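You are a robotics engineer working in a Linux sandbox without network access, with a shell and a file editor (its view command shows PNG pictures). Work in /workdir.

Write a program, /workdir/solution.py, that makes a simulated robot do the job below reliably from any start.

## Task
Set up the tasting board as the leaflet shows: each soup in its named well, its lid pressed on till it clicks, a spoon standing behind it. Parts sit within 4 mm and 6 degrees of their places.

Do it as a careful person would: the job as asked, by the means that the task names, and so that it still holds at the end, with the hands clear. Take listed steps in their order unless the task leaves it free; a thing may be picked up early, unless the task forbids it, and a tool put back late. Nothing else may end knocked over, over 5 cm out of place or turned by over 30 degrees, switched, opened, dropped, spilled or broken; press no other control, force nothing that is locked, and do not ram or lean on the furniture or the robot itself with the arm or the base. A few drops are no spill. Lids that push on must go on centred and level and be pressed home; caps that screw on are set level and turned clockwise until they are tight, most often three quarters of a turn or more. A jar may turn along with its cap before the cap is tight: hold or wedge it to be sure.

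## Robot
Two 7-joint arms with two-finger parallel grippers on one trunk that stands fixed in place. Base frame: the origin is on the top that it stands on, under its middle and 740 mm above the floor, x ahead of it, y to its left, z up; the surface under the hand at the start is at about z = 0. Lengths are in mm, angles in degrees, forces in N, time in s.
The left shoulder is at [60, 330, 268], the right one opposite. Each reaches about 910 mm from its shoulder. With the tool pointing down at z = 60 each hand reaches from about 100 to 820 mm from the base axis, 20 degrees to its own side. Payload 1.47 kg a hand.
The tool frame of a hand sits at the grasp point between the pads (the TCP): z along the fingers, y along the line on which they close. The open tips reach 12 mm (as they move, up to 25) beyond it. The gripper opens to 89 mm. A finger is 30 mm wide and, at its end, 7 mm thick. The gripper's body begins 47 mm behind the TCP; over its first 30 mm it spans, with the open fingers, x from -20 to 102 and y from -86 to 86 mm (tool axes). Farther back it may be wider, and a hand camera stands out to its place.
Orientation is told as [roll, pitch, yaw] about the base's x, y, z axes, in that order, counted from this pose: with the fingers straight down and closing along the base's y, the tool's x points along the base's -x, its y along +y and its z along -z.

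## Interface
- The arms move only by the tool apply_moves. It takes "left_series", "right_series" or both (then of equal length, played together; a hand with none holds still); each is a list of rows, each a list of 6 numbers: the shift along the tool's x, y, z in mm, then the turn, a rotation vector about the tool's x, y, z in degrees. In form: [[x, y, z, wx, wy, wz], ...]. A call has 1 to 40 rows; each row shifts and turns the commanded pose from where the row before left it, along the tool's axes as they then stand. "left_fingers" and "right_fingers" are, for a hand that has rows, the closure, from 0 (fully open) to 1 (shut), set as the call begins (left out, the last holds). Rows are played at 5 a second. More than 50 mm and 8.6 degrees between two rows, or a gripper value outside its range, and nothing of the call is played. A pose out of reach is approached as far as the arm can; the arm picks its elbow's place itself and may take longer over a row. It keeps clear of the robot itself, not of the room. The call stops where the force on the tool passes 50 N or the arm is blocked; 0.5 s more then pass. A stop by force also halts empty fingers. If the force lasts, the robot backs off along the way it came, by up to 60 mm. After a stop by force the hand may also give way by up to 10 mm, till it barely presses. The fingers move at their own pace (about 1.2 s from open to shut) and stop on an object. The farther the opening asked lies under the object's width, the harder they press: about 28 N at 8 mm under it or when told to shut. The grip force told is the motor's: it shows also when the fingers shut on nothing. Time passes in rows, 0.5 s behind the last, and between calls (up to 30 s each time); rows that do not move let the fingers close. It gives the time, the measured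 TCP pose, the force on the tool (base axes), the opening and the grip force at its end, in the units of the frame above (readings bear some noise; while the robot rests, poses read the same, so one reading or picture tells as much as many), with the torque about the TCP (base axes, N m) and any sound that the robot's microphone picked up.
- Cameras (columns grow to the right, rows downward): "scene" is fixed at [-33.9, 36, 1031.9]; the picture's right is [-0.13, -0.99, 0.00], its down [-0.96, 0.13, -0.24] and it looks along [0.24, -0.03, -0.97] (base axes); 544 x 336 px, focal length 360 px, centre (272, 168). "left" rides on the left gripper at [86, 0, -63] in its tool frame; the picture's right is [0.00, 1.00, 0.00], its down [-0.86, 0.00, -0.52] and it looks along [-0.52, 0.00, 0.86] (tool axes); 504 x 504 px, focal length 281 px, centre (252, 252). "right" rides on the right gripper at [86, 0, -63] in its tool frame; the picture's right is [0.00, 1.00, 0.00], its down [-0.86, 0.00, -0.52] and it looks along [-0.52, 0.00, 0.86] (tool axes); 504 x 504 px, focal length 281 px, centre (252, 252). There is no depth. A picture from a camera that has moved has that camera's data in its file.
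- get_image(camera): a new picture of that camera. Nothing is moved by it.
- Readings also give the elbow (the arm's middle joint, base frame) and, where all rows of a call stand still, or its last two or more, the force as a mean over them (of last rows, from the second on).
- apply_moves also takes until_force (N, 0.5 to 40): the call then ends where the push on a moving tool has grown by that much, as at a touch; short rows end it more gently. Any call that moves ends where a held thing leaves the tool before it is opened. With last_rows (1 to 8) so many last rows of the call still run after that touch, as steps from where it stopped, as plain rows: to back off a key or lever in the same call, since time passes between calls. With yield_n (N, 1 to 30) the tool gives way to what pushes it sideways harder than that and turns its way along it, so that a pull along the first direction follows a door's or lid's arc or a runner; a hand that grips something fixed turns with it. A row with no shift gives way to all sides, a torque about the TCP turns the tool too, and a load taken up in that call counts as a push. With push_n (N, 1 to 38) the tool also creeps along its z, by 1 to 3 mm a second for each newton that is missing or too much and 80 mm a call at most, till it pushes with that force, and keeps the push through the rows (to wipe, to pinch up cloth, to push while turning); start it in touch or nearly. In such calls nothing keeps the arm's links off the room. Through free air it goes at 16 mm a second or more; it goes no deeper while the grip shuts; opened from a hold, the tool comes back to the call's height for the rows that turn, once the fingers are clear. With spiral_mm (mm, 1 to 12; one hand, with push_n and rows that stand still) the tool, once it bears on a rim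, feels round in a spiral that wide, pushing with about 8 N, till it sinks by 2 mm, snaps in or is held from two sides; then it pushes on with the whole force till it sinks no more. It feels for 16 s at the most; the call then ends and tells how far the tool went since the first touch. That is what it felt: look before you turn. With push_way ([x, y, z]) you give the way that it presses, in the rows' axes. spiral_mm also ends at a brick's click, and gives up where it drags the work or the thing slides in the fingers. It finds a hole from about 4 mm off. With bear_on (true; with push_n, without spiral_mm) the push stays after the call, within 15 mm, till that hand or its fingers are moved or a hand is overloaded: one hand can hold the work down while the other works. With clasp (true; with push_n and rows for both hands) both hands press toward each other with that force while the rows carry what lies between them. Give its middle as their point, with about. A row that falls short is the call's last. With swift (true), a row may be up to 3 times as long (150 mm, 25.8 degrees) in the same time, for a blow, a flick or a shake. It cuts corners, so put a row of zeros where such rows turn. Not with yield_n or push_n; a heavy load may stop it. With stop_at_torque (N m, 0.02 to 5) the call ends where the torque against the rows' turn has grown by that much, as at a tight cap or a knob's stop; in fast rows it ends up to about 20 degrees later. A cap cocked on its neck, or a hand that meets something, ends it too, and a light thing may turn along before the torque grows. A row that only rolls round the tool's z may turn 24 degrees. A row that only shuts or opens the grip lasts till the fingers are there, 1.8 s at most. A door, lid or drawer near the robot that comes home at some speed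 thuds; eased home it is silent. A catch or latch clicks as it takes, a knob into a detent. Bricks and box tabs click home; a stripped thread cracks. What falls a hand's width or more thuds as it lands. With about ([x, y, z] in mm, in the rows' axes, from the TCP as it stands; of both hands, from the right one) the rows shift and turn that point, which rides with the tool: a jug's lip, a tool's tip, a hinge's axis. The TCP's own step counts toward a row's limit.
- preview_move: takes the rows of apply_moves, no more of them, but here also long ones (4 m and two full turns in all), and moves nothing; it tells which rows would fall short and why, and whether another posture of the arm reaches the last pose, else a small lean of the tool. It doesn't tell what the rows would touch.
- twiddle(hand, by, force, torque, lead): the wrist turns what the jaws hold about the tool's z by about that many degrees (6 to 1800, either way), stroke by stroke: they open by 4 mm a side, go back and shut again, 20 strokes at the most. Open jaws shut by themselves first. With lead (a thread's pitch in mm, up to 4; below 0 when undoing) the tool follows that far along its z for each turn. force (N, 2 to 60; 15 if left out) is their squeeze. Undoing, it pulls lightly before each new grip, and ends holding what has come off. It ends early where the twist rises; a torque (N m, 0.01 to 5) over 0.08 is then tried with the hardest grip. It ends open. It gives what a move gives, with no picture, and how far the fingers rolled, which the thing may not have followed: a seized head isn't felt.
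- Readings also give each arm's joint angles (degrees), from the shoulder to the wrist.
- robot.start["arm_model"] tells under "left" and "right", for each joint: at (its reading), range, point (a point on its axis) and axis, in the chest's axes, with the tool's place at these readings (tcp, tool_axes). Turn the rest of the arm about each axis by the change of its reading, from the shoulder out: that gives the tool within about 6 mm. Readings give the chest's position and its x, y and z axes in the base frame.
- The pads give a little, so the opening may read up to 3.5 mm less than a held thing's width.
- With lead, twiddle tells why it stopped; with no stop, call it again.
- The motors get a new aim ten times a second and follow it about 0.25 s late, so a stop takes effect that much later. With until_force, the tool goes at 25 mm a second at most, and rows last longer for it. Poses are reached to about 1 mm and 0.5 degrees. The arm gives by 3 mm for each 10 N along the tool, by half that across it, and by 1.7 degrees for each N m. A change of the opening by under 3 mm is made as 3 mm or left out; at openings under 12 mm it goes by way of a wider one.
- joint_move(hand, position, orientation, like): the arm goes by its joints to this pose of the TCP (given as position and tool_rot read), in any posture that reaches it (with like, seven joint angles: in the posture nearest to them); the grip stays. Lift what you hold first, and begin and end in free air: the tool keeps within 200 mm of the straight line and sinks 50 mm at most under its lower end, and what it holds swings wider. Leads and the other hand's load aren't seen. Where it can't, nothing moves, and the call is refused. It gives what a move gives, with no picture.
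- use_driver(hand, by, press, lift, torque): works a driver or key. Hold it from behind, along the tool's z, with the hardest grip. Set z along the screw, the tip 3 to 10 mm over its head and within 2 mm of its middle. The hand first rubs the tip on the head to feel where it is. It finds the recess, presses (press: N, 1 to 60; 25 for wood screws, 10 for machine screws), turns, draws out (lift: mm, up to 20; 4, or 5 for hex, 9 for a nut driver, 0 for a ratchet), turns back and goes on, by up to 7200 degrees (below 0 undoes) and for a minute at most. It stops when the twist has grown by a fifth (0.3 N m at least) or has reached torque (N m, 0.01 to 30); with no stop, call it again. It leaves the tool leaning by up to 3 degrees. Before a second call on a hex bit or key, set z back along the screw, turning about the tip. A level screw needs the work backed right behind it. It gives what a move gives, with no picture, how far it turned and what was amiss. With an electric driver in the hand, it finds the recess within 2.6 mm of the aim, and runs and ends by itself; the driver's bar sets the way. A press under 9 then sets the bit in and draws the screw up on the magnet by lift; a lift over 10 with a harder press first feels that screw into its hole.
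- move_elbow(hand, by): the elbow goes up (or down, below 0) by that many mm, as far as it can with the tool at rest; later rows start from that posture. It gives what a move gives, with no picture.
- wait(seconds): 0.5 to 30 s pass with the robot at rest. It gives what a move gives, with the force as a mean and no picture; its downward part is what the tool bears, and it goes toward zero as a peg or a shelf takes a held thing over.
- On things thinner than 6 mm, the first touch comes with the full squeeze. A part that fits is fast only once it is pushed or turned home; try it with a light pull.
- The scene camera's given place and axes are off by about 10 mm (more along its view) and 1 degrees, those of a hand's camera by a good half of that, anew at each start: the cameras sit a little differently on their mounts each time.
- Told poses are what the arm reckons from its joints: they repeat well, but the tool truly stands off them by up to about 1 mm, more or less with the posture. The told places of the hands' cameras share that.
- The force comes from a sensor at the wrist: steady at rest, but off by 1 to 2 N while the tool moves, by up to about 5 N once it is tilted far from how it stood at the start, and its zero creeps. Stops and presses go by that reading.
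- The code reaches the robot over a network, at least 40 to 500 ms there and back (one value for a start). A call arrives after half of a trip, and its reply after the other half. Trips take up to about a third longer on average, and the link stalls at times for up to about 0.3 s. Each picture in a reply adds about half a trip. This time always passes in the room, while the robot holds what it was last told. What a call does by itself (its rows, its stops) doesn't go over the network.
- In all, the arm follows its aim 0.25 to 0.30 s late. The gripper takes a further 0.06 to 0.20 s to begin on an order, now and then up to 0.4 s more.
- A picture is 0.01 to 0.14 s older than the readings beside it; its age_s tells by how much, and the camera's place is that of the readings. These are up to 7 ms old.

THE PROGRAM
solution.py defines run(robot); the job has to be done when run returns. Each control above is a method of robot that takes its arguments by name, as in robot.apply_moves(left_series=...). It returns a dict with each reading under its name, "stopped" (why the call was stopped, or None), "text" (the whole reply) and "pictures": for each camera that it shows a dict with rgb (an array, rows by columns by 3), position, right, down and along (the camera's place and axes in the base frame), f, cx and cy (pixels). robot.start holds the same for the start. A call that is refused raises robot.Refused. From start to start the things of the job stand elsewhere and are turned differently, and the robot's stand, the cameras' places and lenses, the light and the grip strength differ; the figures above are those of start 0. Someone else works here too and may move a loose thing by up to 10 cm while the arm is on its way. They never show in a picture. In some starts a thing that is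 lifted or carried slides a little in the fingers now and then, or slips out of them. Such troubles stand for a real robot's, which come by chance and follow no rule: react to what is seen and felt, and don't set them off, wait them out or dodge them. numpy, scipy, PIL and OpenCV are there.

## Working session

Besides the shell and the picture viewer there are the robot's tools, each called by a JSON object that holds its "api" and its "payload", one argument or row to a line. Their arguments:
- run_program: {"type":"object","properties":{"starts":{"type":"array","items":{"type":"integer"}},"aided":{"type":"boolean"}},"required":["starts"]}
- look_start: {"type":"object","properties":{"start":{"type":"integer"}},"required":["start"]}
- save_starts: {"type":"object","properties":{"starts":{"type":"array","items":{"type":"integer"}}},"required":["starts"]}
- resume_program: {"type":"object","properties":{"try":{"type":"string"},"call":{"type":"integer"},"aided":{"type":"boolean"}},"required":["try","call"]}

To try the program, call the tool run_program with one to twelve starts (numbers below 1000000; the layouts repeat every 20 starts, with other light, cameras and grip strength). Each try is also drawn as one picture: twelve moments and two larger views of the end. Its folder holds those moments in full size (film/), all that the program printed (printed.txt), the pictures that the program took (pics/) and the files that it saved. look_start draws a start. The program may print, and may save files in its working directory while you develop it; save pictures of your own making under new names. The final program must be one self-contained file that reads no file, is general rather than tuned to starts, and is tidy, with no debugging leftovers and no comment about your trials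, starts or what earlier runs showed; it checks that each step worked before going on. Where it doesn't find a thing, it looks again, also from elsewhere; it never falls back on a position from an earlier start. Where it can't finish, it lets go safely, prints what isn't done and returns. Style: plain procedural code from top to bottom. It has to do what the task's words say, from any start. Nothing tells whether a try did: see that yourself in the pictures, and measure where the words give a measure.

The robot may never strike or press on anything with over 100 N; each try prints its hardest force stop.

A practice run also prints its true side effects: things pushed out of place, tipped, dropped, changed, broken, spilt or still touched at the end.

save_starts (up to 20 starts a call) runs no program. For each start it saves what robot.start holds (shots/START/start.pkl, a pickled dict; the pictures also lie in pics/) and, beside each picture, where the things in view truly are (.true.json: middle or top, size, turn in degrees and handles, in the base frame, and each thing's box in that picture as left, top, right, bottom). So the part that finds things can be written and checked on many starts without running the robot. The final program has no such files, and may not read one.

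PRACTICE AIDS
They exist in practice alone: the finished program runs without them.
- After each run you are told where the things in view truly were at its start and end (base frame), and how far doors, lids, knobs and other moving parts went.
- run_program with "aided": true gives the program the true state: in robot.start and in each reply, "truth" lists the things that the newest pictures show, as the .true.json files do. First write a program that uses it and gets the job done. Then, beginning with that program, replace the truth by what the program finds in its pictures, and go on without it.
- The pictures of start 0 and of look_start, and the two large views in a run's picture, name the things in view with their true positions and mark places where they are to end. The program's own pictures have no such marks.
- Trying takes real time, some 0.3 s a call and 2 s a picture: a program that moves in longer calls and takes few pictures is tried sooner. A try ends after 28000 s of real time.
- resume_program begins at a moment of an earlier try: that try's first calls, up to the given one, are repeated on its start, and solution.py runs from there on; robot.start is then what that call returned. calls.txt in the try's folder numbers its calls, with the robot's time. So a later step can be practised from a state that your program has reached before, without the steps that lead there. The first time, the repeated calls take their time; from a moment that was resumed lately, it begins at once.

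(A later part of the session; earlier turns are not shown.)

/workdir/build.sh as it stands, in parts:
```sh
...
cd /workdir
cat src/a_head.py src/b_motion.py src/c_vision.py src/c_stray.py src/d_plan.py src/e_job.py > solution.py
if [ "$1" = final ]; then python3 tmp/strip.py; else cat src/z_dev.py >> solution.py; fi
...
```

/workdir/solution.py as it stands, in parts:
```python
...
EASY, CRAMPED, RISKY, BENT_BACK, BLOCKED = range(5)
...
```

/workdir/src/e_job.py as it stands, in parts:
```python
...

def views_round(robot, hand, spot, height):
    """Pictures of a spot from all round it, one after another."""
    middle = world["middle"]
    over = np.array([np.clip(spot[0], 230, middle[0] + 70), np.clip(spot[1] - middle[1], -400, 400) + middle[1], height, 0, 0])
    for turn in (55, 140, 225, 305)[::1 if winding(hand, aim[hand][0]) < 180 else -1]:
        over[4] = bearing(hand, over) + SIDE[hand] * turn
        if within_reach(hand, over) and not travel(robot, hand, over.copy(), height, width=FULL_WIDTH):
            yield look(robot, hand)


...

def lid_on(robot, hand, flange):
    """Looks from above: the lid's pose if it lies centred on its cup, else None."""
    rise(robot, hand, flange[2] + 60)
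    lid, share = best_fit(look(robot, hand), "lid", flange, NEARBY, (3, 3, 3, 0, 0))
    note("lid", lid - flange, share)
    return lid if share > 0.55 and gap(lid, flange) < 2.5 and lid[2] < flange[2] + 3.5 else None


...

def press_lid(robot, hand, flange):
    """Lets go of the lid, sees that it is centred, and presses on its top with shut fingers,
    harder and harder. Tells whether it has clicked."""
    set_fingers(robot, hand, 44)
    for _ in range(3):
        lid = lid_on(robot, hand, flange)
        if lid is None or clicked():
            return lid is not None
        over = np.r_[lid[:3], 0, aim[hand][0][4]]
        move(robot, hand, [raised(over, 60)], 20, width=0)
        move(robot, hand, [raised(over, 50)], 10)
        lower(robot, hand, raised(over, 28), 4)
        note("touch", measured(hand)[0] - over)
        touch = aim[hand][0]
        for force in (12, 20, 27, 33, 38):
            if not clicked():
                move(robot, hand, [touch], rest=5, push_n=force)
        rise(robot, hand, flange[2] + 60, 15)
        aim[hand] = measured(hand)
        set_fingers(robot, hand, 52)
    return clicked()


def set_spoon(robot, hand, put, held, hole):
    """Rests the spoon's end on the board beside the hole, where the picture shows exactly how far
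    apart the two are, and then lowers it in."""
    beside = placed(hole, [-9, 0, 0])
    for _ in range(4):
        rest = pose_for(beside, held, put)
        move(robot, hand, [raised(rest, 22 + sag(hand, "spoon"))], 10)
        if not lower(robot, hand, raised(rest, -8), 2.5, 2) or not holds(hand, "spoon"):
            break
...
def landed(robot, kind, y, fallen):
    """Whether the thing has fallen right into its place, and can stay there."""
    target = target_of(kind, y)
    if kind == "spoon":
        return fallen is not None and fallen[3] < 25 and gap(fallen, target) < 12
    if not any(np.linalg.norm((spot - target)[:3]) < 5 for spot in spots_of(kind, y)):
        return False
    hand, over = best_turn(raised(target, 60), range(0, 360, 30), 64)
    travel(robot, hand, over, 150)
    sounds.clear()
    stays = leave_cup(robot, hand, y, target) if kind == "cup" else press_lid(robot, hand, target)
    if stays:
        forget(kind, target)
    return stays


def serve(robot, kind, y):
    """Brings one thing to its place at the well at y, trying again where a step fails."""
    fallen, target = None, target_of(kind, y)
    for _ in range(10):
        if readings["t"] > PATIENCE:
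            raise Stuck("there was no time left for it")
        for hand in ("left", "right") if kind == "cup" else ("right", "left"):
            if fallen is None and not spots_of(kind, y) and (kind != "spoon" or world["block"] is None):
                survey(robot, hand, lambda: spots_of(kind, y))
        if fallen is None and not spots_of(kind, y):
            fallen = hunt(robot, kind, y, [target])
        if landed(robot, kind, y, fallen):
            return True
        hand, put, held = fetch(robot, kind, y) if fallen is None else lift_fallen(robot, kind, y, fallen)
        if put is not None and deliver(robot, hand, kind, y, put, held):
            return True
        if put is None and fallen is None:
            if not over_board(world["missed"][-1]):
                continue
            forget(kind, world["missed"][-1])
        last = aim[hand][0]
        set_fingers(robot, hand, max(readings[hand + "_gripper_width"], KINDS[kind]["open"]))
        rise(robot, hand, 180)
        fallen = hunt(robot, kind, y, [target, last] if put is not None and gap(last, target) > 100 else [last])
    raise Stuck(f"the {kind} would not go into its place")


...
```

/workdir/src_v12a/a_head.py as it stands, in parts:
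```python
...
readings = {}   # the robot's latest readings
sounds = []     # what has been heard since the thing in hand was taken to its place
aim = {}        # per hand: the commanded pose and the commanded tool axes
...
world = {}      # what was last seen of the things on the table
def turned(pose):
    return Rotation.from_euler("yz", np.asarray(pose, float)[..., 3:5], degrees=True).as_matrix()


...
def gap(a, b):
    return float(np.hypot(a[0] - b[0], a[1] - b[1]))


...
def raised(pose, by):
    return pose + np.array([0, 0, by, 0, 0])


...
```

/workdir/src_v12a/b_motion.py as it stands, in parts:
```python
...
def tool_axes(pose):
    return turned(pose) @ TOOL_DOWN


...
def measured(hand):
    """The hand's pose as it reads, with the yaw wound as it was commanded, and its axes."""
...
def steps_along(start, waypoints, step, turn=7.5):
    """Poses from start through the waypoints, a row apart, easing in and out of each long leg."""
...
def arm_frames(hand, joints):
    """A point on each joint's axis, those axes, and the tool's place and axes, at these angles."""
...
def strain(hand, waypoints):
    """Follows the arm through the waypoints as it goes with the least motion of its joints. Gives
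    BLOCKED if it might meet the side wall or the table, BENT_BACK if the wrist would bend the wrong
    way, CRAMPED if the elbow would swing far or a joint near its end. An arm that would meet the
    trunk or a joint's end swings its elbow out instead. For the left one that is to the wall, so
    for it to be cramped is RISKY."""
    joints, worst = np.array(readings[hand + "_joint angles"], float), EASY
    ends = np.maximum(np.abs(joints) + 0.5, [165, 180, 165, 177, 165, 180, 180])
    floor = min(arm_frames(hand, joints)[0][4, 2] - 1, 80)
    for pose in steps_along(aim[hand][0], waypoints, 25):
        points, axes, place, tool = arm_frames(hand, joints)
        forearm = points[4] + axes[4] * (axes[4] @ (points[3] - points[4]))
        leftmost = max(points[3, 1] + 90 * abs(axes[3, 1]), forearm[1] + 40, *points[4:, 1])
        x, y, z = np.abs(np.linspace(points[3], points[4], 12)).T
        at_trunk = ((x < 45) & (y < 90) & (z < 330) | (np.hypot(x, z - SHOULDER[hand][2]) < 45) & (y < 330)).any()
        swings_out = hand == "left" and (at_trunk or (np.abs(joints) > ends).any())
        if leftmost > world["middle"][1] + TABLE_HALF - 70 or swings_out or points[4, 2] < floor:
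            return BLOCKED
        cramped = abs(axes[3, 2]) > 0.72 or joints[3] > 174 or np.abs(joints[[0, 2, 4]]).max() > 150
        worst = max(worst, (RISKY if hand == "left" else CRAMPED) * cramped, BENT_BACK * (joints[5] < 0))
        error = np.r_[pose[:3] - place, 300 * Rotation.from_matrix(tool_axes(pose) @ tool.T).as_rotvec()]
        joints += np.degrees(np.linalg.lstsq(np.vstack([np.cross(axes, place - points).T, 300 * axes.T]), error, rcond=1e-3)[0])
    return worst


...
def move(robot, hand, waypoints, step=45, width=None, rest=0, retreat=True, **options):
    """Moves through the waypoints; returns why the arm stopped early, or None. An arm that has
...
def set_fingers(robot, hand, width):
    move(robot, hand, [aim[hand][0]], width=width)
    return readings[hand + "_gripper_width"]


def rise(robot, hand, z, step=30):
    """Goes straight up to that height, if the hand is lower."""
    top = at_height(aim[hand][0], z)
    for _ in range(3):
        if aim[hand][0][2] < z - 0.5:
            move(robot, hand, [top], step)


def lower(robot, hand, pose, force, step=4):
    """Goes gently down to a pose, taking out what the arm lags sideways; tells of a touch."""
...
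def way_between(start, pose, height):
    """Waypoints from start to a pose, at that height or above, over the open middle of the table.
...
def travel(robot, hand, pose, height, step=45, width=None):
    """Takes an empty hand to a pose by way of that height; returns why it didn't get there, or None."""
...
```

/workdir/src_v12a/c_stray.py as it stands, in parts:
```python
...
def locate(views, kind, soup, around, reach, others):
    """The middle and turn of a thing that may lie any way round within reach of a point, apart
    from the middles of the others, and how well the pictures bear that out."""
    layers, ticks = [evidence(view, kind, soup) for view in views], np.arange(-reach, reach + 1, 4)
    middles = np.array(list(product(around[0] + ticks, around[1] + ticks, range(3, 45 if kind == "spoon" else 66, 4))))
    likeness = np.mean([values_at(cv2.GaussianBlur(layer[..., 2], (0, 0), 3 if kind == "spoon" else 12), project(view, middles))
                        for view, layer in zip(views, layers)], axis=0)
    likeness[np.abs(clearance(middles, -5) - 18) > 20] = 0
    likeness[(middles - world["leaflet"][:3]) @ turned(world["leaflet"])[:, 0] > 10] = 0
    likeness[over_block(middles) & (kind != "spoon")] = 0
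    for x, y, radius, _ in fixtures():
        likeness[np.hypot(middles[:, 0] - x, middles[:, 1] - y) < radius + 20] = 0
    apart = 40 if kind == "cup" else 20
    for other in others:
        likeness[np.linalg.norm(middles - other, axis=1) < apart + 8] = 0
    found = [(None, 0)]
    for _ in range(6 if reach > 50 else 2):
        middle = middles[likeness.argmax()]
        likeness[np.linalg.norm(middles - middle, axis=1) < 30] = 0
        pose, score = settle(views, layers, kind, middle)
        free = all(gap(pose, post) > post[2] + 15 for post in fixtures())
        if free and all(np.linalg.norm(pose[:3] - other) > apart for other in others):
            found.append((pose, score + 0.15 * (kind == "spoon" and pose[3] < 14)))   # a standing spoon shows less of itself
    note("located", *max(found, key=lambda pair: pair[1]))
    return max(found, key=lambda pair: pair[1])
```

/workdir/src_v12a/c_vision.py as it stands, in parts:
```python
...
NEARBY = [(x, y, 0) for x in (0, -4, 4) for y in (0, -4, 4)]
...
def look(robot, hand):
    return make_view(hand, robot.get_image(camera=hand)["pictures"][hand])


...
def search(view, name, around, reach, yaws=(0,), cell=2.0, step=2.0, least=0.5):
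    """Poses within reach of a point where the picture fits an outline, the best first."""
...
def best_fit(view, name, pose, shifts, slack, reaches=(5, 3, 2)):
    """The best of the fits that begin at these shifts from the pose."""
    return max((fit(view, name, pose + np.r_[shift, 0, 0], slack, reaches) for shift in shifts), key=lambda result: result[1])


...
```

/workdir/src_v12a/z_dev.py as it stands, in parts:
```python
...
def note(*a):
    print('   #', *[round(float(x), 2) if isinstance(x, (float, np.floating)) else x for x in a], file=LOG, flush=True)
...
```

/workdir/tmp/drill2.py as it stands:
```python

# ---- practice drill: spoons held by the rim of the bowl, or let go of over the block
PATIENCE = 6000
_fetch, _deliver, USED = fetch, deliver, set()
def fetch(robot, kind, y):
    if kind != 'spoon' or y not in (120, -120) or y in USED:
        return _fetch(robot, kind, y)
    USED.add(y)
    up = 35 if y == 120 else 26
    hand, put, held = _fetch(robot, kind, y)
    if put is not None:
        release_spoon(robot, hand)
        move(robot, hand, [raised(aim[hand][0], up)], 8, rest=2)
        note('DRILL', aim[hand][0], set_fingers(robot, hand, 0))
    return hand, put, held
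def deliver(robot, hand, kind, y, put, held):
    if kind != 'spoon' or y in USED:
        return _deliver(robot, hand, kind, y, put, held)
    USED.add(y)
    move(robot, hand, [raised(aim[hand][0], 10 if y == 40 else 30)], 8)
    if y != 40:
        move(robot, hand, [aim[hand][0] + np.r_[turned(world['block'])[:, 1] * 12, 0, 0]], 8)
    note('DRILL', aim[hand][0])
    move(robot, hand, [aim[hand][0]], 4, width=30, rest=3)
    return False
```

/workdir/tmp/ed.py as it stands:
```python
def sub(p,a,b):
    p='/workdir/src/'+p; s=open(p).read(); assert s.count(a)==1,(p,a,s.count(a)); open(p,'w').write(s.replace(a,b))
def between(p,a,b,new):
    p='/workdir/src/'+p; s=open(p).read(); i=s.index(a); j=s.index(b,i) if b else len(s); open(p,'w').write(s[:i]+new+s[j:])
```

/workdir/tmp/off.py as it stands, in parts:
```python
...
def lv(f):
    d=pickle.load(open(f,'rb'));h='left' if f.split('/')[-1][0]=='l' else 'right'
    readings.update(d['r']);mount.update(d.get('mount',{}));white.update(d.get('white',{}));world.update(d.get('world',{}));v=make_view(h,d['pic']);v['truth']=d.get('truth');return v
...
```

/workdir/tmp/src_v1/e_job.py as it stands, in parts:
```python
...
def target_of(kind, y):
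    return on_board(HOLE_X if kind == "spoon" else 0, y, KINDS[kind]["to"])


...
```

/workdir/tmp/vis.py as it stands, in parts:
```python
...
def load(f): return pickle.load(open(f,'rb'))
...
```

```bash
cd /workdir && python3 - <<'E'
import sys; sys.path.insert(0,'tmp')
from ed import *
between('e_job.py','def lid_on(','def set_spoon(','''def press_lid(robot, hand, flange):
    """Lets go of the lid, sees that it lies centred on its cup, and presses on its top with shut
    fingers, harder and harder. Tells whether it has clicked."""
    set_fingers(robot, hand, 44)
    rise(robot, hand, flange[2] + 60)
    lid, share = best_fit(look(robot, hand), "lid", flange, NEARBY, (3, 3, 3, 0, 0))
    note("lid", lid - flange, share)
    if share < 0.55 or gap(lid, flange) > 2.5 or lid[2] > flange[2] + 3.5:
        return False
    over = np.r_[lid[:3], 0, aim[hand][0][4]]
    move(robot, hand, [raised(over, 60)], 20, width=0)
    move(robot, hand, [raised(over, 50)], 10)
    lower(robot, hand, raised(over, 28), 4)
    note("touch", measured(hand)[0] - over)
    touch = aim[hand][0]
    for force in (12, 20, 27, 33, 38):
        if not clicked():
            move(robot, hand, [touch], rest=5, push_n=force)
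    rise(robot, hand, flange[2] + 60, 15)
    aim[hand] = measured(hand)
    return clicked()


def clicked():
    return any("snap" in sound or "click" in sound for sound in sounds)


''')
sub('e_job.py','''    travel(robot, hand, over, 150)
    sounds.clear()
''','''    travel(robot, hand, over, 150)
''')
sub('e_job.py','''    fallen, target = None, target_of(kind, y)
    for _ in range(10):
''','''    fallen, target = None, target_of(kind, y)
    sounds.clear()
    for _ in range(10):
''')
sub('c_stray.py','''    likeness[(middles - world["leaflet"][:3]) @ turned(world["leaflet"])[:, 0] > 10] = 0
''','''    behind, beside, _ = ((middles - world["leaflet"][:3]) @ turned(world["leaflet"])).T
    likeness[(behind > 10) & (np.abs(beside) < 230)] = 0
''')
between('e_job.py','def views_round(','    for turn in (55, 140','''def views_round(robot, hand, spot, height):
    """Pictures of a spot from all round it, one after another. The hand keeps before the leaflet or beside it."""
    (x, y), leaflet = world["middle"], world["leaflet"][1]
    aside = np.clip(spot[1], y - 400, y + 400)
    before = np.clip(spot[0], 230, x + 70), aside
    beside = np.clip(spot[0], 230, x + 190), leaflet + np.copysign(max(abs(aside - leaflet), 345), aside - leaflet)
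    over = np.r_[min(before, beside, key=lambda place: gap(place, spot)), height, 0, 0]
''')
E
grep -n 'leant' runs/07[01]*/log.txt | cut -c1-250; sed -n 104,117p runs/069_start140/log.txt | cut -c1-420; grep -A3 'serve cup -120' runs/071_start140/log.txt | cut -c1-250;  grep -B3 'serve cup -120' runs/071_start140/log.txt | cut -c1-250
```

```text
runs/070_start101/log.txt:443:345 l apply  [459.8, 345.2, 46.1] [0.2, 59.9, 97.8] F [0.5, -0.2, -0.3] w 6.1 q [-27, 26, -2, 128, 59, 72, -156] t 680.0 ['the left wrist leant on something, up to 9 N']
runs/070_start101/log.txt:444:346 l apply  [460.9, 345.8, 56.7] [-0.1, 59.8, 97.6] F [0.2, 0.1, -0.8] w 6.1 q [-27, 25, -2, 129, 59, 72, -154] t 681.6 ['the left wrist leant on something, up to 22 N', 'stopped in row 4 (left hand): the arm was blocke
runs/070_start101/log.txt:445:347 l apply  [460.4, 345.1, 50.9] [-0.2, 60.0, 97.3] F [0.4, -0.3, -0.4] w 6.1 q [-27, 26, -2, 128, 59, 72, -155] t 683.0 ['the left wrist leant on something, up to 15 N', 'stopped in row 2 (left hand): the arm was block
runs/070_start101/log.txt:446:348 l move_ {'by': 150} [460.4, 345.1, 50.9] [-0.1, 60.0, 97.3] F [0.4, -0.5, -0.6] w 6.1 q [-27, 26, -2, 128, 59, 72, -155] t 684.4 ['left hand out of reach, approached as far as the arm can: row 1', 'the left wrist lea
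runs/070_start101/log.txt:447:349 l apply  [459.9, 344.7, 57.9] [0.1, 60.1, 97.5] F [0.1, -0.8, -0.1] w 6.1 q [-27, 25, -2, 129, 58, 73, -154] t 685.9 ['the left wrist leant on something, up to 13 N', 'stopped in row 3 (left hand): the arm was blocke
runs/070_start101/log.txt:448:350 l apply  [460.0, 344.6, 50.8] [0.3, 60.2, 97.6] F [0.6, 0.0, -0.1] w 6.1 q [-27, 26, -2, 128, 59, 72, -155] t 687.1 ['the left wrist leant on something, up to 5 N']
runs/070_start101/log.txt:449:351 l move_ {'by': 150} [460.1, 344.6, 50.8] [0.3, 60.2, 97.6] F [0.1, -0.3, -0.3] w 6.1 q [-27, 26, -2, 128, 59, 72, -155] t 688.4 ['left hand out of reach, approached as far as the arm can: row 1', 'the left wrist lean
runs/070_start101/log.txt:450:352 l apply  [459.6, 344.8, 74.9] [0.2, 60.1, 97.5] F [0.0, -0.5, -1.0] w 6.1 q [-27, 22, -2, 129, 58, 74, -153] t 690.3 ['the left wrist leant on something, up to 23 N', 'stopped in row 5 (left hand): the arm was blocke
runs/070_start101/log.txt:451:353 l apply  [460.6, 344.7, 50.3] [0.2, 60.1, 97.5] F [0.1, -0.6, -0.2] w 6.1 q [-27, 26, -2, 128, 59, 72, -155] t 691.9 ['the left wrist leant on something, up to 11 N']
runs/070_start101/log.txt:452:354 l move_ {'by': 150} [460.2, 344.7, 50.2] [0.2, 60.2, 97.6] F [0.0, -0.7, -0.3] w 6.1 q [-27, 26, -2, 128, 59, 72, -155] t 693.2 ['left hand out of reach, approached as far as the arm can: row 1', 'the left wrist lean
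runs/070_start101/log.txt:454:355 l apply {'until_force': 3} [459.9, 344.8, 34.4] [0.3, 60.2, 97.6] F [0.1, -0.7, -0.3] w 6.1 q [-27, 29, -2, 128, 59, 71, -157] t 698.7 ['the left wrist leant on something, up to 11 N']
runs/070_start101/log.txt:455:356 l apply {'until_force': 3} [461.5, 344.6, 26.5] [0.2, 60.2, 97.6] F [0.1, -0.7, 0.1] w 6.1 q [-27, 30, -1, 127, 60, 71, -157] t 700.7 ['the left wrist leant on something, up to 14 N', 'TOUCH']
runs/070_start101/log.txt:456:357 l apply  [460.1, 344.6, 35.4] [0.2, 60.2, 97.6] F [0.0, -0.6, -0.1] w 6.1 q [-27, 28, -1, 128, 59, 71, -157] t 702.3 ['the left wrist leant on something, up to 5 N']
runs/070_start101/log.txt:460:361 l apply  [460.1, 345.0, 179.9] [0.3, 60.1, 97.6] F [0.5, 0.4, -0.2] w 29.9 q [-28, 8, -3, 129, 54, 83, -141] t 708.9 ['the left wrist leant on something, up to 4 N']
runs/070_start101/log.txt:462:362 l apply  [461.0, 345.3, 192.6] [0.1, 60.1, 97.4] F [0.0, -0.4, -0.5] w 29.9 q [-28, 6, -3, 129, 54, 84, -139] t 710.4 ['the left wrist leant on something, up to 24 N', 'stopped in row 3 (left hand): the arm was block
runs/070_start101/log.txt:463:363 l apply  [459.4, 345.1, 183.1] [0.2, 60.1, 97.5] F [0.1, -0.6, -0.8] w 29.9 q [-28, 7, -3, 130, 54, 83, -140] t 711.8 ['the left wrist leant on something, up to 21 N', 'stopped in row 1 (left hand): the arm was block
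   # mark [-0.2 -0.   0.4  0.   0. ] 1.0
77 l apply  [318.4, -48.3, 77.4] [0.2, -0.2, 120.3] F [-0.3, 0.0, -0.2] w 49.6 q [-4, 24, 61, 129, -30, 44, 18] t 128.5 
78 l apply {'until_force': 3} [317.1, -48.1, 59.1] [0.2, -0.2, 120.3] F [-0.2, -0.2, -0.7] w 49.6 q [-2, 26, 58, 129, -33, 42, 20] t 130.1 
79 l apply {'until_force': 3} [318.7, -47.8, 55.2] [0.1, -0.1, 120.4] F [-0.4, -0.2, 0.7] w 49.6 q [-1, 26, 57, 129, -34, 41, 20] t 131.5 ['TOUCH']
   # seat [ 1.2 -0.  -0.4 -0.1  0.4] True
== leave_cup left -40
80 l apply {'left_fingers': 0.28} [318.7, -47.8, 55.1] [0.1, -0.1, 120.4] F [-0.3, 0.0, 0.1] w 63.6 q [-1, 26, 57, 129, -34, 41, 20] t 132.8 
81 l apply  [317.6, -47.8, 113.5] [0.1, 0.0, 120.4] F [0.0, 0.2, -0.1] w 63.6 q [-10, 18, 68, 128, -22, 47, 12] t 134.3 
82 l PIC corn d[0.4, -0.2, -81.5] z[9.0, 54.0] yaw154.0 tilt0
   # cup [ 0.8 -0.2  0.8  0.   0. ] 0.78
== serve cup -120
== fetch cup -120
   # choose_grip cup -> ('left', array([146. , 237.7,  44.2,   0. ,   0. ]), array([146. , 237.7,  45.2, -32. , 135. ]), array([ 317.9, -128.1,   54.2,  -32. ,   90. ])) cpu 0.11
84 l apply {'left_fingers': 0.21} [178.5, 236.1, 150.2] [-0.8, -31.6, 135.3] F [0.3, -0.3, 0.0] w 69.6 q [-88, 45, 132, 157, -23, 91, 25] t 138.8 ['the left forearm leant on something, up to 65 N', 'hardest press of base, trunk or arm so far: 32 N', 'stopped in row 15 (left hand): the arm was blocked; the commanded pose is now the measured one']
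== serve cup -120
== fetch cup -120
   # choose_grip cup -> ('left', array([146. , 238.8,  44.2,   0. ,   0. ]), array([146. , 238.8,  45.2, -32. , 105. ]), array([ 317.1, -128.2,   54.2,  -32. ,   90. ])) cpu 0.09
84 l apply {'left_fingers': 0.21} [144.4, 239.3, 100.3] [-0.1, -31.9, 105.0] F [-0.4, 0.0, -1.0] w 69.6 q [-78, 42, 135, 167, -29, 83, 12] t 136.7 
81 l apply  [316.9, -47.6, 112.8] [-0.1, 0.1, 120.1] F [-0.2, -0.3, -0.5] w 63.6 q [-10, 17, 67, 128, -22, 47, 12] t 131.7 
82 l PIC corn d[1.1, 0.6, -80.8] z[9.0, 54.0] yaw154.0 tilt0
   # cup [0.3 0.2 1.4 0.  0. ] 0.77
== serve cup -120
```

```bash
cd /workdir && sed -n 122,175p runs/069_start140/log.txt | grep -v PREVIEW | sed "s/, *'hardest[^']*'//; s/\['hardest[^']*'\]//" | cut -c1-200 | head -24; for f in runs/0[4-7]*/log.txt; do s=${f#*start}; s=${s%/*}; e=$(grep -o 'elbow-by [0-9.]*' $f | cut -d' ' -f2); echo "$((s%20)) ${e%.*} ${f:5:3} $(grep -c '== hunt' $f) $(grep -c 'left.*leant' $f)"; done | awk '$2>440' | sort -n | tr '\n' ';'
```

```text
88 l joint  [349.9, 388.9, 329.8] [0.0, 0.2, 90.2] F [-0.4, -0.1, -0.3] w 69.6 q [-31, -37, 14, 132, 8, 85, -111] t 148.3 
   # choose_grip cup -> ('left', array([146. , 237.7,  44.2,   0. ,   0. ]), array([146. , 237.7,  45.2, -32. , 105. ]), array([ 317.9, -128.1,   54.2,  -32. ,   90. ])) cpu 0.48
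93 l apply {'left_fingers': 0.21} [145.9, 238.6, 100.7] [0.1, -32.2, 105.0] F [-0.4, -0.1, -1.0] w 69.6 q [2, -61, 66, 166, 33, 86, -52] t 153.1 
94 l PIC black d[1.1, 0.4, -77.7] z[0.0, 45.0] yaw91.0 tilt0
   # sight cup -120 -> [146.6 237.4  44.8   0.    0. ] cpu 0.25
95 l apply  [146.1, 237.6, 80.9] [0.2, -32.1, 105.0] F [-0.2, -0.4, -1.0] w 69.6 q [1, -58, 70, 167, 36, 82, -52] t 155.2 
96 l PIC black d[0.9, 1.4, -57.9] z[0.0, 45.0] yaw91.0 tilt0
   # sight cup -120 -> [146.2 238.1  44.8   0.    0. ] cpu 0.28
97 l apply {'until_force': 4} [146.8, 237.9, 56.4] [0.1, -32.0, 105.0] F [-0.5, -0.1, -0.8] w 69.6 q [10, -35, 59, 170, 22, 65, -34] t 158.1 
98 l apply {'until_force': 4} [145.9, 238.8, 46.3] [0.1, -32.0, 105.0] F [-0.1, 0.2, -0.9] w 69.6 q [12, -29, 56, 170, 18, 61, -30] t 159.5 
99 l apply {'left_fingers': 0.48} [146.0, 238.7, 46.5] [0.1, -32.0, 105.1] F [-0.3, -0.2, -0.6] w 50.0 q [12, -30, 56, 170, 18, 61, -30] t 161.5 
== deliver left cup -120
101 l apply  [145.9, 238.4, 77.8] [0.1, -32.0, 105.0] F [-0.4, -0.1, -1.6] w 50.0 q [17, -38, 50, 169, 18, 71, -33] t 164.6 
102 l apply  [317.6, -126.9, 92.2] [-0.2, -32.1, 90.2] F [-0.3, 0.4, -1.9] w 50.0 q [38, 53, 45, 74, -40, 100, -4] t 170.9 
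103 l PIC black d[0.4, -0.1, -24.2] z[46.0, 91.0] yaw76.0 tilt0
   # held cup [0.8 0.4 0.4] 0.01 0.7
   # mark [-0.5  0.1  0.   0.   0. ] 1.0
104 l apply  [317.8, -126.8, 76.9] [-0.1, -32.1, 90.2] F [-0.6, 0.3, -1.9] w 50.0 q [38, 54, 45, 74, -41, 98, -4] t 172.9 
105 l apply {'until_force': 3} [317.3, -126.5, 59.0] [-0.2, -32.1, 90.2] F [-0.7, -0.3, -1.7] w 50.0 q [38, 56, 44, 75, -41, 96, -3] t 174.5 
106 l apply {'until_force': 3} [317.7, -127.2, 55.3] [-0.1, -32.1, 90.2] F [-0.5, 0.1, -1.1] w 50.0 q [39, 56, 44, 75, -42, 96, -3] t 175.8 ['hardest press of base, trunk or arm so far: 32 N', 'TOUCH'
   # seat [ 0.1 -0.1 -0.2 -0.1  0.1] True
== leave_cup left -120
107 l apply {'left_fingers': 0.28} [317.7, -127.1, 55.2] [-0.1, -32.1, 90.2] F [-0.5, 0.2, -1.5] w 64.0 q [39, 56, 44, 75, -42, 96, -3] t 177.1 
108 l apply  [317.7, -127.1, 113.5] [-0.1, -32.0, 90.2] F [-0.4, 0.3, -1.4] w 64.0 q [39, 51, 45, 73, -39, 102, -5] t 178.7 
0 498 071 0 0;0 521 069 3 2;5 505 046 13 7;6 559 052 0 0;6 559 054 0 0;7 494 064 42 9;12 497 043 14 11;13 495 052 0 0;13 495 054 1 0;18 460 049 3 0;19 465 042 0 0;19 467 049 0 0;
```

```bash
cd /workdir && cat > tmp/st.py <<'E'
exec(open('/workdir/tmp/off.py').read())
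readings.update(pickle.load(open('/workdir/shots/0/start.pkl','rb')))
def trace(hand,waypoints):
    joints=np.array(readings[hand+"_joint angles"],float);out=[]
    for pose in steps_along(aim[hand][0], waypoints, 25):
        points, axes, place, tool = arm_frames(hand, joints)
        forearm = points[4] + axes[4] * (axes[4] @ (points[3] - points[4]))
        leftmost = max(points[3, 1] + 90 * abs(axes[3, 1]), forearm[1] + 40, *points[4:, 1])
        out.append((joints.round(),round(points[3,1]-world['middle'][1]),round(leftmost-world['middle'][1]),round(axes[3,2],2)))
        error = np.r_[pose[:3] - place, 300 * Rotation.from_matrix(tool_axes(pose) @ tool.T).as_rotvec()]
        joints += np.degrees(np.linalg.lstsq(np.vstack([np.cross(axes, place - points).T, 300 * axes.T]), error, rcond=1e-3)[0])
    return out
if __name__=='__main__':
    lv('/workdir/runs/069_start140/l082.pkl')
    aim['left']=(np.array([317.6,-47.8,113.5,0,120.]),None)
    pick=np.array([146. , 237.7,  45.2, -32. , 135. ]);put=np.array([ 317.9, -128.1,   54.2,  -32. ,   90. ])
    way=way_between(aim['left'][0], raised(pick, 55), 150) + [pick] + way_between(pick, put, 120)
    print(strain('left',way),np.array(way))
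    for o in trace('left',way)[:34:2]: print(o)
    for q in ([-88,45,132,157,-23,91,25],[-78,42,135,167,-29,83,12]):
        p,a,_,_=arm_frames('left',np.array(q,float));print(p[3:6],a[3])
E
python3 tmp/st.py
```

```text
0 [[ 317.6  -47.8  150.     0.   120. ]
 [ 270.   237.7  150.   -32.   135. ]
 [ 146.   237.7  150.   -32.   135. ]
 [ 146.   237.7  100.2  -32.   135. ]
 [ 146.   237.7   45.2  -32.   135. ]
 [ 146.   237.7  120.   -32.   135. ]
 [ 270.   237.7  120.   -32.   135. ]
 [ 317.9 -128.1  120.   -32.    90. ]
 [ 317.9 -128.1   54.2  -32.    90. ]]
(array([-10.,  18.,  68., 128., -22.,  47.,  12.]), 312, 360, np.float64(-0.28))
(array([-17.,  12.,  75., 127., -15.,  51.,   7.]), 315, 362, np.float64(-0.2))
(array([-27.,   6.,  82., 129.,  -7.,  54.,   1.]), 311, 363, np.float64(-0.1))
(array([ 18.,   3.,  34., 133.,  -5.,  59.,  -1.]), 295, 350, np.float64(-0.03))
(array([ 15.,  -8.,  33., 136.,   3.,  64.,  -9.]), 313, 374, np.float64(0.07))
(array([ 13., -11.,  30., 139.,   3.,  69., -11.]), 318, 383, np.float64(0.09))
(array([ 11., -13.,  28., 141.,   2.,  73., -12.]), 321, 391, np.float64(0.11))
(array([  9., -15.,  25., 144.,  -1.,  77., -14.]), 324, 398, np.float64(0.11))
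(array([  7., -15.,  23., 145.,  -3.,  80., -16.]), 324, 402, np.float64(0.11))
(array([  9., -21.,  24., 150.,   0.,  81., -16.]), 330, 405, np.float64(0.15))
(array([ 13., -30.,  25., 156.,   5.,  83., -15.]), 343, 415, np.float64(0.21))
(array([ 18., -38.,  26., 161.,  10.,  87., -14.]), 364, 431, np.float64(0.27))
(array([ 19., -39.,  27., 162.,  12.,  87., -13.]), 368, 433, np.float64(0.29))
(array([ 19., -34.,  29., 166.,  13.,  78., -13.]), 358, 420, np.float64(0.28))
(array([ 18., -32.,  30., 167.,  13.,  75., -12.]), 352, 414, np.float64(0.27))
(array([ 17., -25.,  33., 168.,  14.,  67., -11.]), 339, 399, np.float64(0.23))
(array([ 16., -19.,  34., 169.,  13.,  60.,  -9.]), 328, 387, np.float64(0.19))
[[105.48 510.8  500.05]
 [247.4  207.14 395.64]
 [247.4  207.14 395.64]] [ 0.69  0.5  -0.53]
[[131.46 486.99 510.61]
 [176.3  179.21 347.79]
 [176.3  179.21 347.79]] [ 0.8   0.37 -0.47]
```

```bash
cd /workdir && cat > tmp/st2.py <<'E'
exec(open('/workdir/tmp/st.py').read().split("if __name__")[0])
def follow(hand,joints,poses,lim=None,damp=0):
    joints=np.array(joints,float);big=0;left=-999
    for pose in poses:
        for _ in range(12 if lim else 1):
            points, axes, place, tool = arm_frames(hand, joints)
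            error = np.r_[pose[:3] - place, 300 * Rotation.from_matrix(tool_axes(pose) @ tool.T).as_rotvec()]
            J=np.vstack([np.cross(axes, place - points).T, 300 * axes.T])
            d=np.degrees(J.T@np.linalg.solve(J@J.T+(damp**2+1e-6)*np.eye(6),error))
            m=np.abs(d[:3]).max();big=max(big,m)
            if lim and m>lim: joints+=d*lim/m
            else: joints+=d;break
        left=max(left,points[3,1])
    return joints.round(),round(big),round(left)
lv('/workdir/runs/069_start140/l082.pkl')
start=np.array([317.6,-47.8,113.5,0,120.])
for yaw,end in ((135,[178.5,236.1,150.2,-32,135]),(105,[144.4,239.3,100.3,-32,105])):
    pick=np.array([146. , 237.7,  100.2, -32. , yaw ])
    way=way_between(start,pick,150)
    if yaw==135: way=way[:2]+[np.array(end)]
    for step,lim,damp in ((25,None,0),(10,None,0),(4,None,0),(25,3,0),(25,None,20),(25,None,50),(25,None,100)):
        print(yaw,step,lim,damp,follow('left',readings['left_joint angles'],steps_along(start,way,step),lim,damp))
E
python3 tmp/st2.py
```

```text
135 25 None 0 (array([ 15., -33.,  26., 158.,   8.,  85., -15.]), 56, 336)
135 10 None 0 (array([-14., -49.,  53., 156.,  22.,  91., -34.]), 26, 304)
135 4 None 0 (array([ -9., -45.,  49., 157.,  19.,  89., -30.]), 7, 304)
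135 25 3 0 (array([ -9., -44.,  48., 157.,  19.,  89., -30.]), 21, 303)
135 25 None 20 (array([ -7., -43.,  47., 157.,  18.,  89., -29.]), 18, 304)
135 25 None 50 (array([-10., -45.,  49., 157.,  19.,  89., -30.]), 7, 303)
135 25 None 100 (array([-11., -43.,  50., 156.,  19.,  88., -30.]), 4, 304)
105 25 None 0 (array([  0., -65.,  68., 165.,  35.,  89., -56.]), 52, 304)
105 10 None 0 (array([-169.,   49.,  237.,  167.,   24.,   80.,  -42.]), 166, 384)
105 4 None 0 (array([-106.,   32.,  165.,  168.,  -14.,   76.,   -4.]), 95, 474)
105 25 3 0 (array([-77.,  41., 134., 166., -29.,  83.,  12.]), 47, 511)
105 25 None 20 (array([ 11., -49.,  56., 167.,  23.,  79., -41.]), 26, 340)
105 25 None 50 (array([ 10., -51.,  57., 167.,  25.,  81., -43.]), 9, 333)
105 25 None 100 (array([ 11., -51.,  56., 167.,  24.,  81., -43.]), 6, 332)
```

```bash
cd /workdir && cat > tmp/st3.py <<'E'
exec(open('/workdir/tmp/st2.py').read().split("lv('/workdir")[0])
import re
R=[]
def parse(l):
    m=re.search(r'^\d+ l (apply|joint|move_) .*?\[([^]]*)\] \[([^]]*)\] F .* q \[([^]]*)\]',l)
    if not m: return None
    p,r,q=([float(x) for x in m[k].split(',')] for k in (2,3,4))
    readings.update({'left_position':p,'left_tool_rot':r,'left_joint angles':q});aim.pop('left',None)
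    return measured('left')[0],np.array(q)
for f in sorted(glob.glob('/workdir/runs/0[4-7]*/log.txt')):
    L=open(f).read().split('\n');prev=None;tag=''
    pk=sorted(glob.glob(f[:-7]+'l*.pkl'))
    if not pk: continue
    world.update(pickle.load(open(pk[-1],'rb'))['world'])
    for i,l in enumerate(L):
        if l.startswith('== '): tag=l.split()[1]
        c=parse(l)
        if c is None: continue
        if prev is not None and ' apply' in l and 'stopped' not in l and gap(c[0],prev[0])>40 and tag in('fetch','deliver','survey','meet_board','hunt'):
            way=[c[0]] if tag=='deliver' else way_between(prev[0],c[0],150)
            q,big,left=follow('left',prev[1],steps_along(prev[0],way,25))
            el=arm_frames('left',c[1])[0][3,1]
            R.append((f[14:-8],tag,big,np.abs(q-c[1])[:3].max(),el-world['middle'][1],left-world['middle'][1],abs(el-arm_frames('left',q)[0][3,1]),c[1],prev[1]))
        prev=c
pickle.dump(R,open('/workdir/tmp/st3.pkl','wb'))
for tag in ('fetch','deliver','survey','meet_board','hunt'):
    S=[r for r in R if r[1]==tag];print(tag,len(S))
    for lo,hi in ((0,10),(10,15),(15,20),(20,30),(30,50),(50,999)):
        T=[r for r in S if lo<=r[2]<hi]
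        if T: print('  ',lo,hi,len(T),'elbow err>30:',sum(r[6]>30 for r in T),'>60:',sum(r[6]>60 for r in T),'max',round(max(r[6] for r in T)),'max el',round(max(r[4] for r in T)))
E
python3 tmp/st3.py
```

```text
fetch 401
   0 10 383 elbow err>30: 2 >60: 2 max 73 max el 461
   10 15 5 elbow err>30: 0 >60: 0 max 7 max el 298
   15 20 2 elbow err>30: 1 >60: 1 max 80 max el 189
   20 30 4 elbow err>30: 0 >60: 0 max 10 max el 299
   30 50 4 elbow err>30: 2 >60: 2 max 161 max el 499
   50 999 3 elbow err>30: 2 >60: 1 max 206 max el 297
deliver 388
   0 10 365 elbow err>30: 8 >60: 6 max 155 max el 357
   10 15 11 elbow err>30: 0 >60: 0 max 18 max el 311
   15 20 4 elbow err>30: 1 >60: 1 max 104 max el 225
   20 30 3 elbow err>30: 2 >60: 2 max 113 max el 227
   30 50 2 elbow err>30: 0 >60: 0 max 28 max el 115
   50 999 3 elbow err>30: 2 >60: 2 max 159 max el 231
survey 180
   0 10 179 elbow err>30: 0 >60: 0 max 12 max el 403
   20 30 1 elbow err>30: 0 >60: 0 max 2 max el 293
meet_board 343
   0 10 343 elbow err>30: 0 >60: 0 max 8 max el 372
hunt 357
   0 10 353 elbow err>30: 5 >60: 4 max 252 max el 498
   10 15 1 elbow err>30: 0 >60: 0 max 3 max el 91
   15 20 1 elbow err>30: 0 >60: 0 max 12 max el 141
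   20 30 1 elbow err>30: 0 >60: 0 max 16 max el 72
   30 50 1 elbow err>30: 1 >60: 1 max 91 max el 334
```

```bash
cd /workdir && awk '/== serve spoon 120/{p=1} p' runs/070_start101/log.txt | grep -v PREVIEW | grep -E '^==|# (DRILL|TRUE|tip|seat|STUCK|fallen)' | cut -c1-110 | head -44;  sed -n 430,444p runs/070_start101/log.txt | cut -c1-200
```

```text
== serve spoon 120
== fetch spoon 120
   # DRILL [ 481.7 -248.6  114.     0.   -89. ] 3.6
== deliver right spoon 120
== hunt spoon 120
   # TRUE [(array([0.8, 0.5, 0.9]), 90)]
== lift_fallen spoon 120
   # fallen grip left [510.5 111.6  25.    0.   76.5] -93.93
== put_aside left
== hunt spoon 120
   # TRUE [(array([-0.3, -1. ,  0.2]), 90)]
== lift_fallen spoon 120
   # fallen grip left [458.9 335.3  25.2  60.   97.7] -29.26
== put_aside left
== hunt spoon 120
   # TRUE [(array([-0.5, -0.6, -0.1]), 90)]
== lift_fallen spoon 120
   # fallen grip left [463.  330.7  25.    0.   98.1] -89.3
== put_aside left
== hunt spoon 120
   # TRUE [(array([ 0.1, -1.4, -0.8]), 90)]
== lift_fallen spoon 120
   # fallen grip left [340.4 298.9  25.5  60.  110.7] -30.0
== deliver left spoon 120
== set_spoon left
   # tip [-0.2 -0.4  2.7] hole [8.9 0.7]
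   # seat [ -0.1   0.4 -14.2   0.1   0.1]
== serve spoon 40
== fetch spoon 40
   # DRILL [ 481.6 -292.4   89.     0.   -88.6]
== hunt spoon 40
   # TRUE [(array([ 1.2,  0.9, -1.9]), 1)]
== fetch spoon 40
== deliver right spoon 40
== set_spoon right
   # tip [-0.8 -1.3  0.6] hole [10.6  0.2]
   # seat [ -0.2   0.3 -14.3   0.1   0.1]
== serve spoon -40
== fetch spoon -40
   # DRILL [ 481.7 -325.2  109.     0.   -88.5]
== hunt spoon -40
   # TRUE [(array([ 2.2,  2.4, -1. ]), 90)]
== lift_fallen spoon -40
   # fallen grip right [ 413.1 -273.8   22.6   70.  -135.9] -20.38
335 l PIC spoon d[-0.9, -1.1, -132.0] z[-1.0, 8.0] yaw8.0 tilt90
   # located [460.3 325.    2.8  89.3  97.7] 1.02
   # TRUE [(array([-0.3, -1. ,  0.2]), 90)]
== lift_fallen spoon 120
336 l apply  [460.0, 325.0, 260.2] [0.0, 0.1, 54.1] F [0.2, -0.4, -0.7] w 88.9 q [-33, -17, 30, 126, 9, 68, -133] t 662.6 
337 l joint  [349.7, 386.4, 330.3] [-0.1, 0.2, 90.3] F [0.3, -0.4, -0.5] w 88.9 q [-29, -37, 13, 132, 8, 85, -110] t 664.4 
   # fallen grip left [458.9 335.3  25.2  60.   97.7] -29.26
339 l apply {'left_fingers': 0.75} [458.9, 334.8, 94.8] [-0.1, 59.9, 97.5] F [0.1, -0.4, -0.7] w 21.6 q [-26, 18, -2, 131, 58, 74, -150] t 668.6 
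340 l apply  [459.2, 335.1, 55.6] [-0.1, 59.8, 97.6] F [0.0, -0.4, -0.1] w 21.6 q [-26, 24, -2, 130, 60, 71, -155] t 670.7 
341 l apply {'until_force': 3} [458.7, 335.1, 32.5] [-0.1, 59.8, 97.6] F [0.2, -0.4, -0.3] w 21.6 q [-26, 28, -1, 129, 61, 70, -157] t 672.7 
342 l apply {'until_force': 3} [458.4, 335.3, 25.6] [-0.1, 59.8, 97.6] F [0.2, 0.0, 0.2] w 21.6 q [-26, 29, -1, 129, 61, 70, -158] t 675.0 ['TOUCH']
343 l apply  [458.3, 335.0, 26.7] [-0.1, 59.8, 97.6] F [0.3, -0.6, -0.7] w 22.0 q [-26, 29, -1, 129, 61, 70, -158] t 676.2 
344 l apply {'left_fingers': 1.0} [458.4, 335.0, 26.6] [-0.1, 59.8, 97.6] F [0.2, -0.4, -0.6] w 6.1 q [-26, 29, -1, 129, 61, 70, -158] t 678.0 
345 l apply  [459.8, 345.2, 46.1] [0.2, 59.9, 97.8] F [0.5, -0.2, -0.3] w 6.1 q [-27, 26, -2, 128, 59, 72, -156] t 680.0 ['the left wrist leant on something, up to 9 N']
346 l apply  [460.9, 345.8, 56.7] [-0.1, 59.8, 97.6] F [0.2, 0.1, -0.8] w 6.1 q [-27, 25, -2, 129, 59, 72, -154] t 681.6 ['the left wrist leant on something, up to 22 N', 'stopped in row 4 (left hand)
```

```bash
cd /workdir && python3 - <<'E'
import sys; sys.path.insert(0,'tmp')
from ed import *
sub('b_motion.py','''forearm[1] + 40, *points[4:, 1])''','''forearm[1] + 40, points[4:, 1].max() + 20)''')
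between('b_motion.py','''        cramped = abs(axes[3, 2])''','''    return worst''','''        error = np.r_[pose[:3] - place, 300 * Rotation.from_matrix(tool_axes(pose) @ tool.T).as_rotvec()]
        step = np.degrees(np.linalg.lstsq(np.vstack([np.cross(axes, place - points).T, 300 * axes.T]), error, rcond=1e-3)[0])
        cramped = abs(axes[3, 2]) > 0.72 or abs(step[0]) > 15 or joints[3] > 174 or np.abs(joints[[0, 2, 4]]).max() > 150
        worst = max(worst, (RISKY if hand == "left" else CRAMPED) * cramped, BENT_BACK * (joints[5] < 0))
        joints += step
''')
between('b_motion.py','''    """Follows the arm through the waypoints''','''    joints, worst =''','''    """Follows the arm through the waypoints as it goes with the least motion of its joints. Gives
    BLOCKED if it might meet the side wall or the table, BENT_BACK if the wrist would bend the wrong
    way, CRAMPED if the elbow would swing far, the shoulder spin or a joint near its end. An arm that
    would meet the trunk or a joint's end swings its elbow out instead. For the left one that is to
    the wall, so for it to be cramped is RISKY."""
''')
E
cat > tmp/t1.py <<'E'
exec(open('/workdir/tmp/st.py').read().split("if __name__")[0])
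print(arm_frames('left',np.array([-27,26,-2,128,59,72,-156.]))[0][4:,1]+8)
E
python3 tmp/t1.py
cat > tmp/fullpress.py <<'E'

_move = move
def move(robot, hand, waypoints, *a, **k):
    if k.get('push_n') == 12 and len(world['done']) == 4: k['push_n'] = 38
    return _move(robot, hand, waypoints, *a, **k)
E
./build.sh && cat tmp/drill2.py tmp/fullpress.py >> solution.py && python3 -m py_compile solution.py
```

```text
[529.1  529.1  485.22]
1650 solution.py
```

{"api": "run_program", "payload": {
  "starts": [108,140,106],
  "aided": true
}}

```text
start 108: the program ran to its end; ended at 979 s after 551 calls; force stops 0; side effects: none; picture: runs/072_start108/film.png
truly, at the start (base frame, mm): tomato soup sample middle [219.0, 148.0, 23.0], turned -96.0 degrees; split pea soup sample middle [279.0, 486.0, 23.0], turned 144.0 degrees; corn soup sample middle [357.0, 335.0, 23.0], turned -116.0 degrees; black bean soup sample middle [195.0, 238.0, 23.0], turned -28.0 degrees; tasting spoon middle [636.0, -140.0, 52.0], turned -115.0 degrees; tasting spoon middle [618.0, -180.0, 52.0], turned -115.0 degrees; tasting spoon middle [600.0, -220.0, 52.0], turned -115.0 degrees; tasting spoon middle [582.0, -260.0, 52.0], turned -115.0 degrees; dome lid middle [195.0, -90.0, 9.0], turned 74.0 degrees; dome lid middle [196.0, -174.0, 9.0], turned 78.0 degrees; dome lid middle [432.0, -131.0, 9.0], turned 126.0 degrees; dome lid middle [324.0, -257.0, 9.0], turned 12.0 degrees; spoon block middle [609.0, -200.0, 11.0], turned -115.0 degrees; leaflet middle [616.0, 133.0, 133.0], turned -89.0 degrees; tasting board middle [419.0, 92.0, 12.0], turned -90.0 degrees; spoon carton middle [733.0, -208.0, 58.0], turned -88.0 degrees
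truly, at the end (base frame, mm): tomato soup sample middle [418.0, 213.0, 32.0], turned -77.0 degrees; split pea soup sample middle [419.0, 133.0, 32.0], turned 145.0 degrees; corn soup sample middle [419.0, 53.0, 32.0], turned -118.0 degrees; black bean soup sample middle [419.0, -27.0, 32.0], turned -72.0 degrees; tasting spoon middle [469.0, -27.0, 55.0], turned -90.0 degrees; tasting spoon middle [469.0, 53.0, 55.0], turned -89.0 degrees; tasting spoon middle [468.0, 133.0, 55.0], turned -91.0 degrees; tasting spoon middle [468.0, 213.0, 55.0], turned -90.0 degrees; dome lid middle [418.0, 213.0, 57.0], turned 75.0 degrees; dome lid middle [419.0, -27.0, 57.0], turned 107.0 degrees; dome lid middle [419.0, 53.0, 57.0], turned 125.0 degrees; dome lid middle [419.0, 133.0, 57.0], turned 12.0 degrees; tasting board middle [419.0, 93.0, 12.0], turned -90.0 degrees; leaflet middle [616.0, 133.0, 133.0], turned -89.0 degrees; spoon block middle [609.0, -200.0, 11.0], turned -115.0 degrees
elbow 250 done 12 {}

start 140: the program ran to its end; ended at 1280 s after 678 calls; force stops 0; side effects: none; picture: runs/072_start140/film.png
truly, at the start (base frame, mm): tomato soup sample middle [446.0, 288.0, 23.0], turned 51.0 degrees; split pea soup sample middle [230.0, 331.0, 23.0], turned 7.0 degrees; black bean soup sample middle [147.0, 239.0, 23.0], turned 91.0 degrees; tasting spoon middle [403.0, -268.0, 52.0], turned -96.0 degrees; tasting spoon middle [398.0, -312.0, 52.0], turned -96.0 degrees; tasting spoon middle [394.0, -356.0, 52.0], turned -96.0 degrees; tasting spoon middle [389.0, -399.0, 52.0], turned -96.0 degrees; dome lid middle [164.0, -241.0, 9.0], turned 83.0 degrees; dome lid middle [213.0, -355.0, 9.0], turned 88.0 degrees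; dome lid middle [263.0, -228.0, 9.0], turned 61.0 degrees; dome lid middle [299.0, -376.0, 9.0], turned 91.0 degrees; leaflet middle [553.0, 10.0, 133.0], turned -96.0 degrees; tasting board middle [319.0, -8.0, 12.0], turned -90.0 degrees; spoon block middle [396.0, -334.0, 11.0], turned -96.0 degrees; spoon carton middle [633.0, -308.0, 58.0], turned -88.0 degrees; spoon carton middle [627.0, -368.0, 58.0], turned -91.0 degrees
truly, at the end (base frame, mm): tomato soup sample middle [318.0, 112.0, 32.0], turned 53.0 degrees; split pea soup sample middle [318.0, 33.0, 32.0], turned -23.0 degrees; corn soup sample middle [319.0, -48.0, 32.0], turned 150.0 degrees; black bean soup sample middle [319.0, -127.0, 32.0], turned 6.0 degrees; tasting spoon middle [369.0, 112.0, 55.0], turned -90.0 degrees; tasting spoon middle [369.0, -48.0, 55.0], turned -90.0 degrees; tasting spoon middle [368.0, -127.0, 55.0], turned -91.0 degrees; tasting spoon middle [368.0, 32.0, 55.0], turned -89.0 degrees; dome lid middle [319.0, -127.0, 57.0], turned 94.0 degrees; dome lid middle [319.0, -48.0, 57.0], turned 133.0 degrees; dome lid middle [318.0, 112.0, 57.0], turned 61.0 degrees; dome lid middle [318.0, 33.0, 57.0], turned 151.0 degrees; tasting board middle [319.0, -8.0, 12.0], turned -90.0 degrees; leaflet middle [553.0, 10.0, 133.0], turned -96.0 degrees; napkin carton middle [627.0, 412.0, 58.0], turned -92.0 degrees; napkin carton middle [627.0, 352.0, 58.0], turned -88.0 degrees
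elbow 430 done 12 {}

start 106: the program ran to its end; ended at 853 s after 544 calls; force stops 0; side effects: none; picture: runs/072_start106/film.png
truly, at the start (base frame, mm): tomato soup sample middle [446.0, 307.0, 23.0], turned -106.0 degrees; split pea soup sample middle [212.0, 187.0, 23.0], turned 127.0 degrees; corn soup sample middle [310.0, 271.0, 23.0], turned 78.0 degrees; black bean soup sample middle [523.0, 197.0, 23.0], turned -88.0 degrees; tasting spoon middle [529.0, -161.0, 52.0], turned -91.0 degrees; tasting spoon middle [529.0, -205.0, 52.0], turned -91.0 degrees; tasting spoon middle [528.0, -249.0, 52.0], turned -91.0 degrees; tasting spoon middle [527.0, -293.0, 52.0], turned -91.0 degrees; dome lid middle [244.0, -129.0, 9.0], turned 73.0 degrees; dome lid middle [188.0, -242.0, 9.0], turned -94.0 degrees; dome lid middle [393.0, -125.0, 9.0], turned 69.0 degrees; dome lid middle [365.0, -217.0, 9.0], turned 65.0 degrees; spoon block middle [528.0, -227.0, 11.0], turned -91.0 degrees; tasting board middle [419.0, 92.0, 12.0], turned -90.0 degrees; spoon carton middle [733.0, -208.0, 58.0], turned -88.0 degrees; leaflet middle [674.0, 87.0, 133.0], turned -93.0 degrees
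truly, at the end (base frame, mm): tomato soup sample middle [418.0, 213.0, 32.0], turned -44.0 degrees; split pea soup sample middle [419.0, 133.0, 32.0], turned 127.0 degrees; corn soup sample middle [419.0, 53.0, 32.0], turned 63.0 degrees; black bean soup sample middle [419.0, -27.0, 32.0], turned -163.0 degrees; tasting spoon middle [469.0, 214.0, 55.0], turned -88.0 degrees; tasting spoon middle [469.0, 133.0, 55.0], turned -91.0 degrees; tasting spoon middle [468.0, 53.0, 55.0], turned -91.0 degrees; tasting spoon middle [468.0, -27.0, 55.0], turned -92.0 degrees; dome lid middle [418.0, 213.0, 57.0], turned 74.0 degrees; dome lid middle [419.0, -27.0, 57.0], turned -44.0 degrees; dome lid middle [419.0, 53.0, 57.0], turned 70.0 degrees; dome lid middle [419.0, 133.0, 57.0], turned 65.0 degrees; tasting board middle [420.0, 93.0, 12.0], turned -90.0 degrees; leaflet middle [674.0, 87.0, 133.0], turned -93.0 degrees; spoon block middle [528.0, -227.0, 11.0], turned -91.0 degrees
elbow 256 done 12 {}
```

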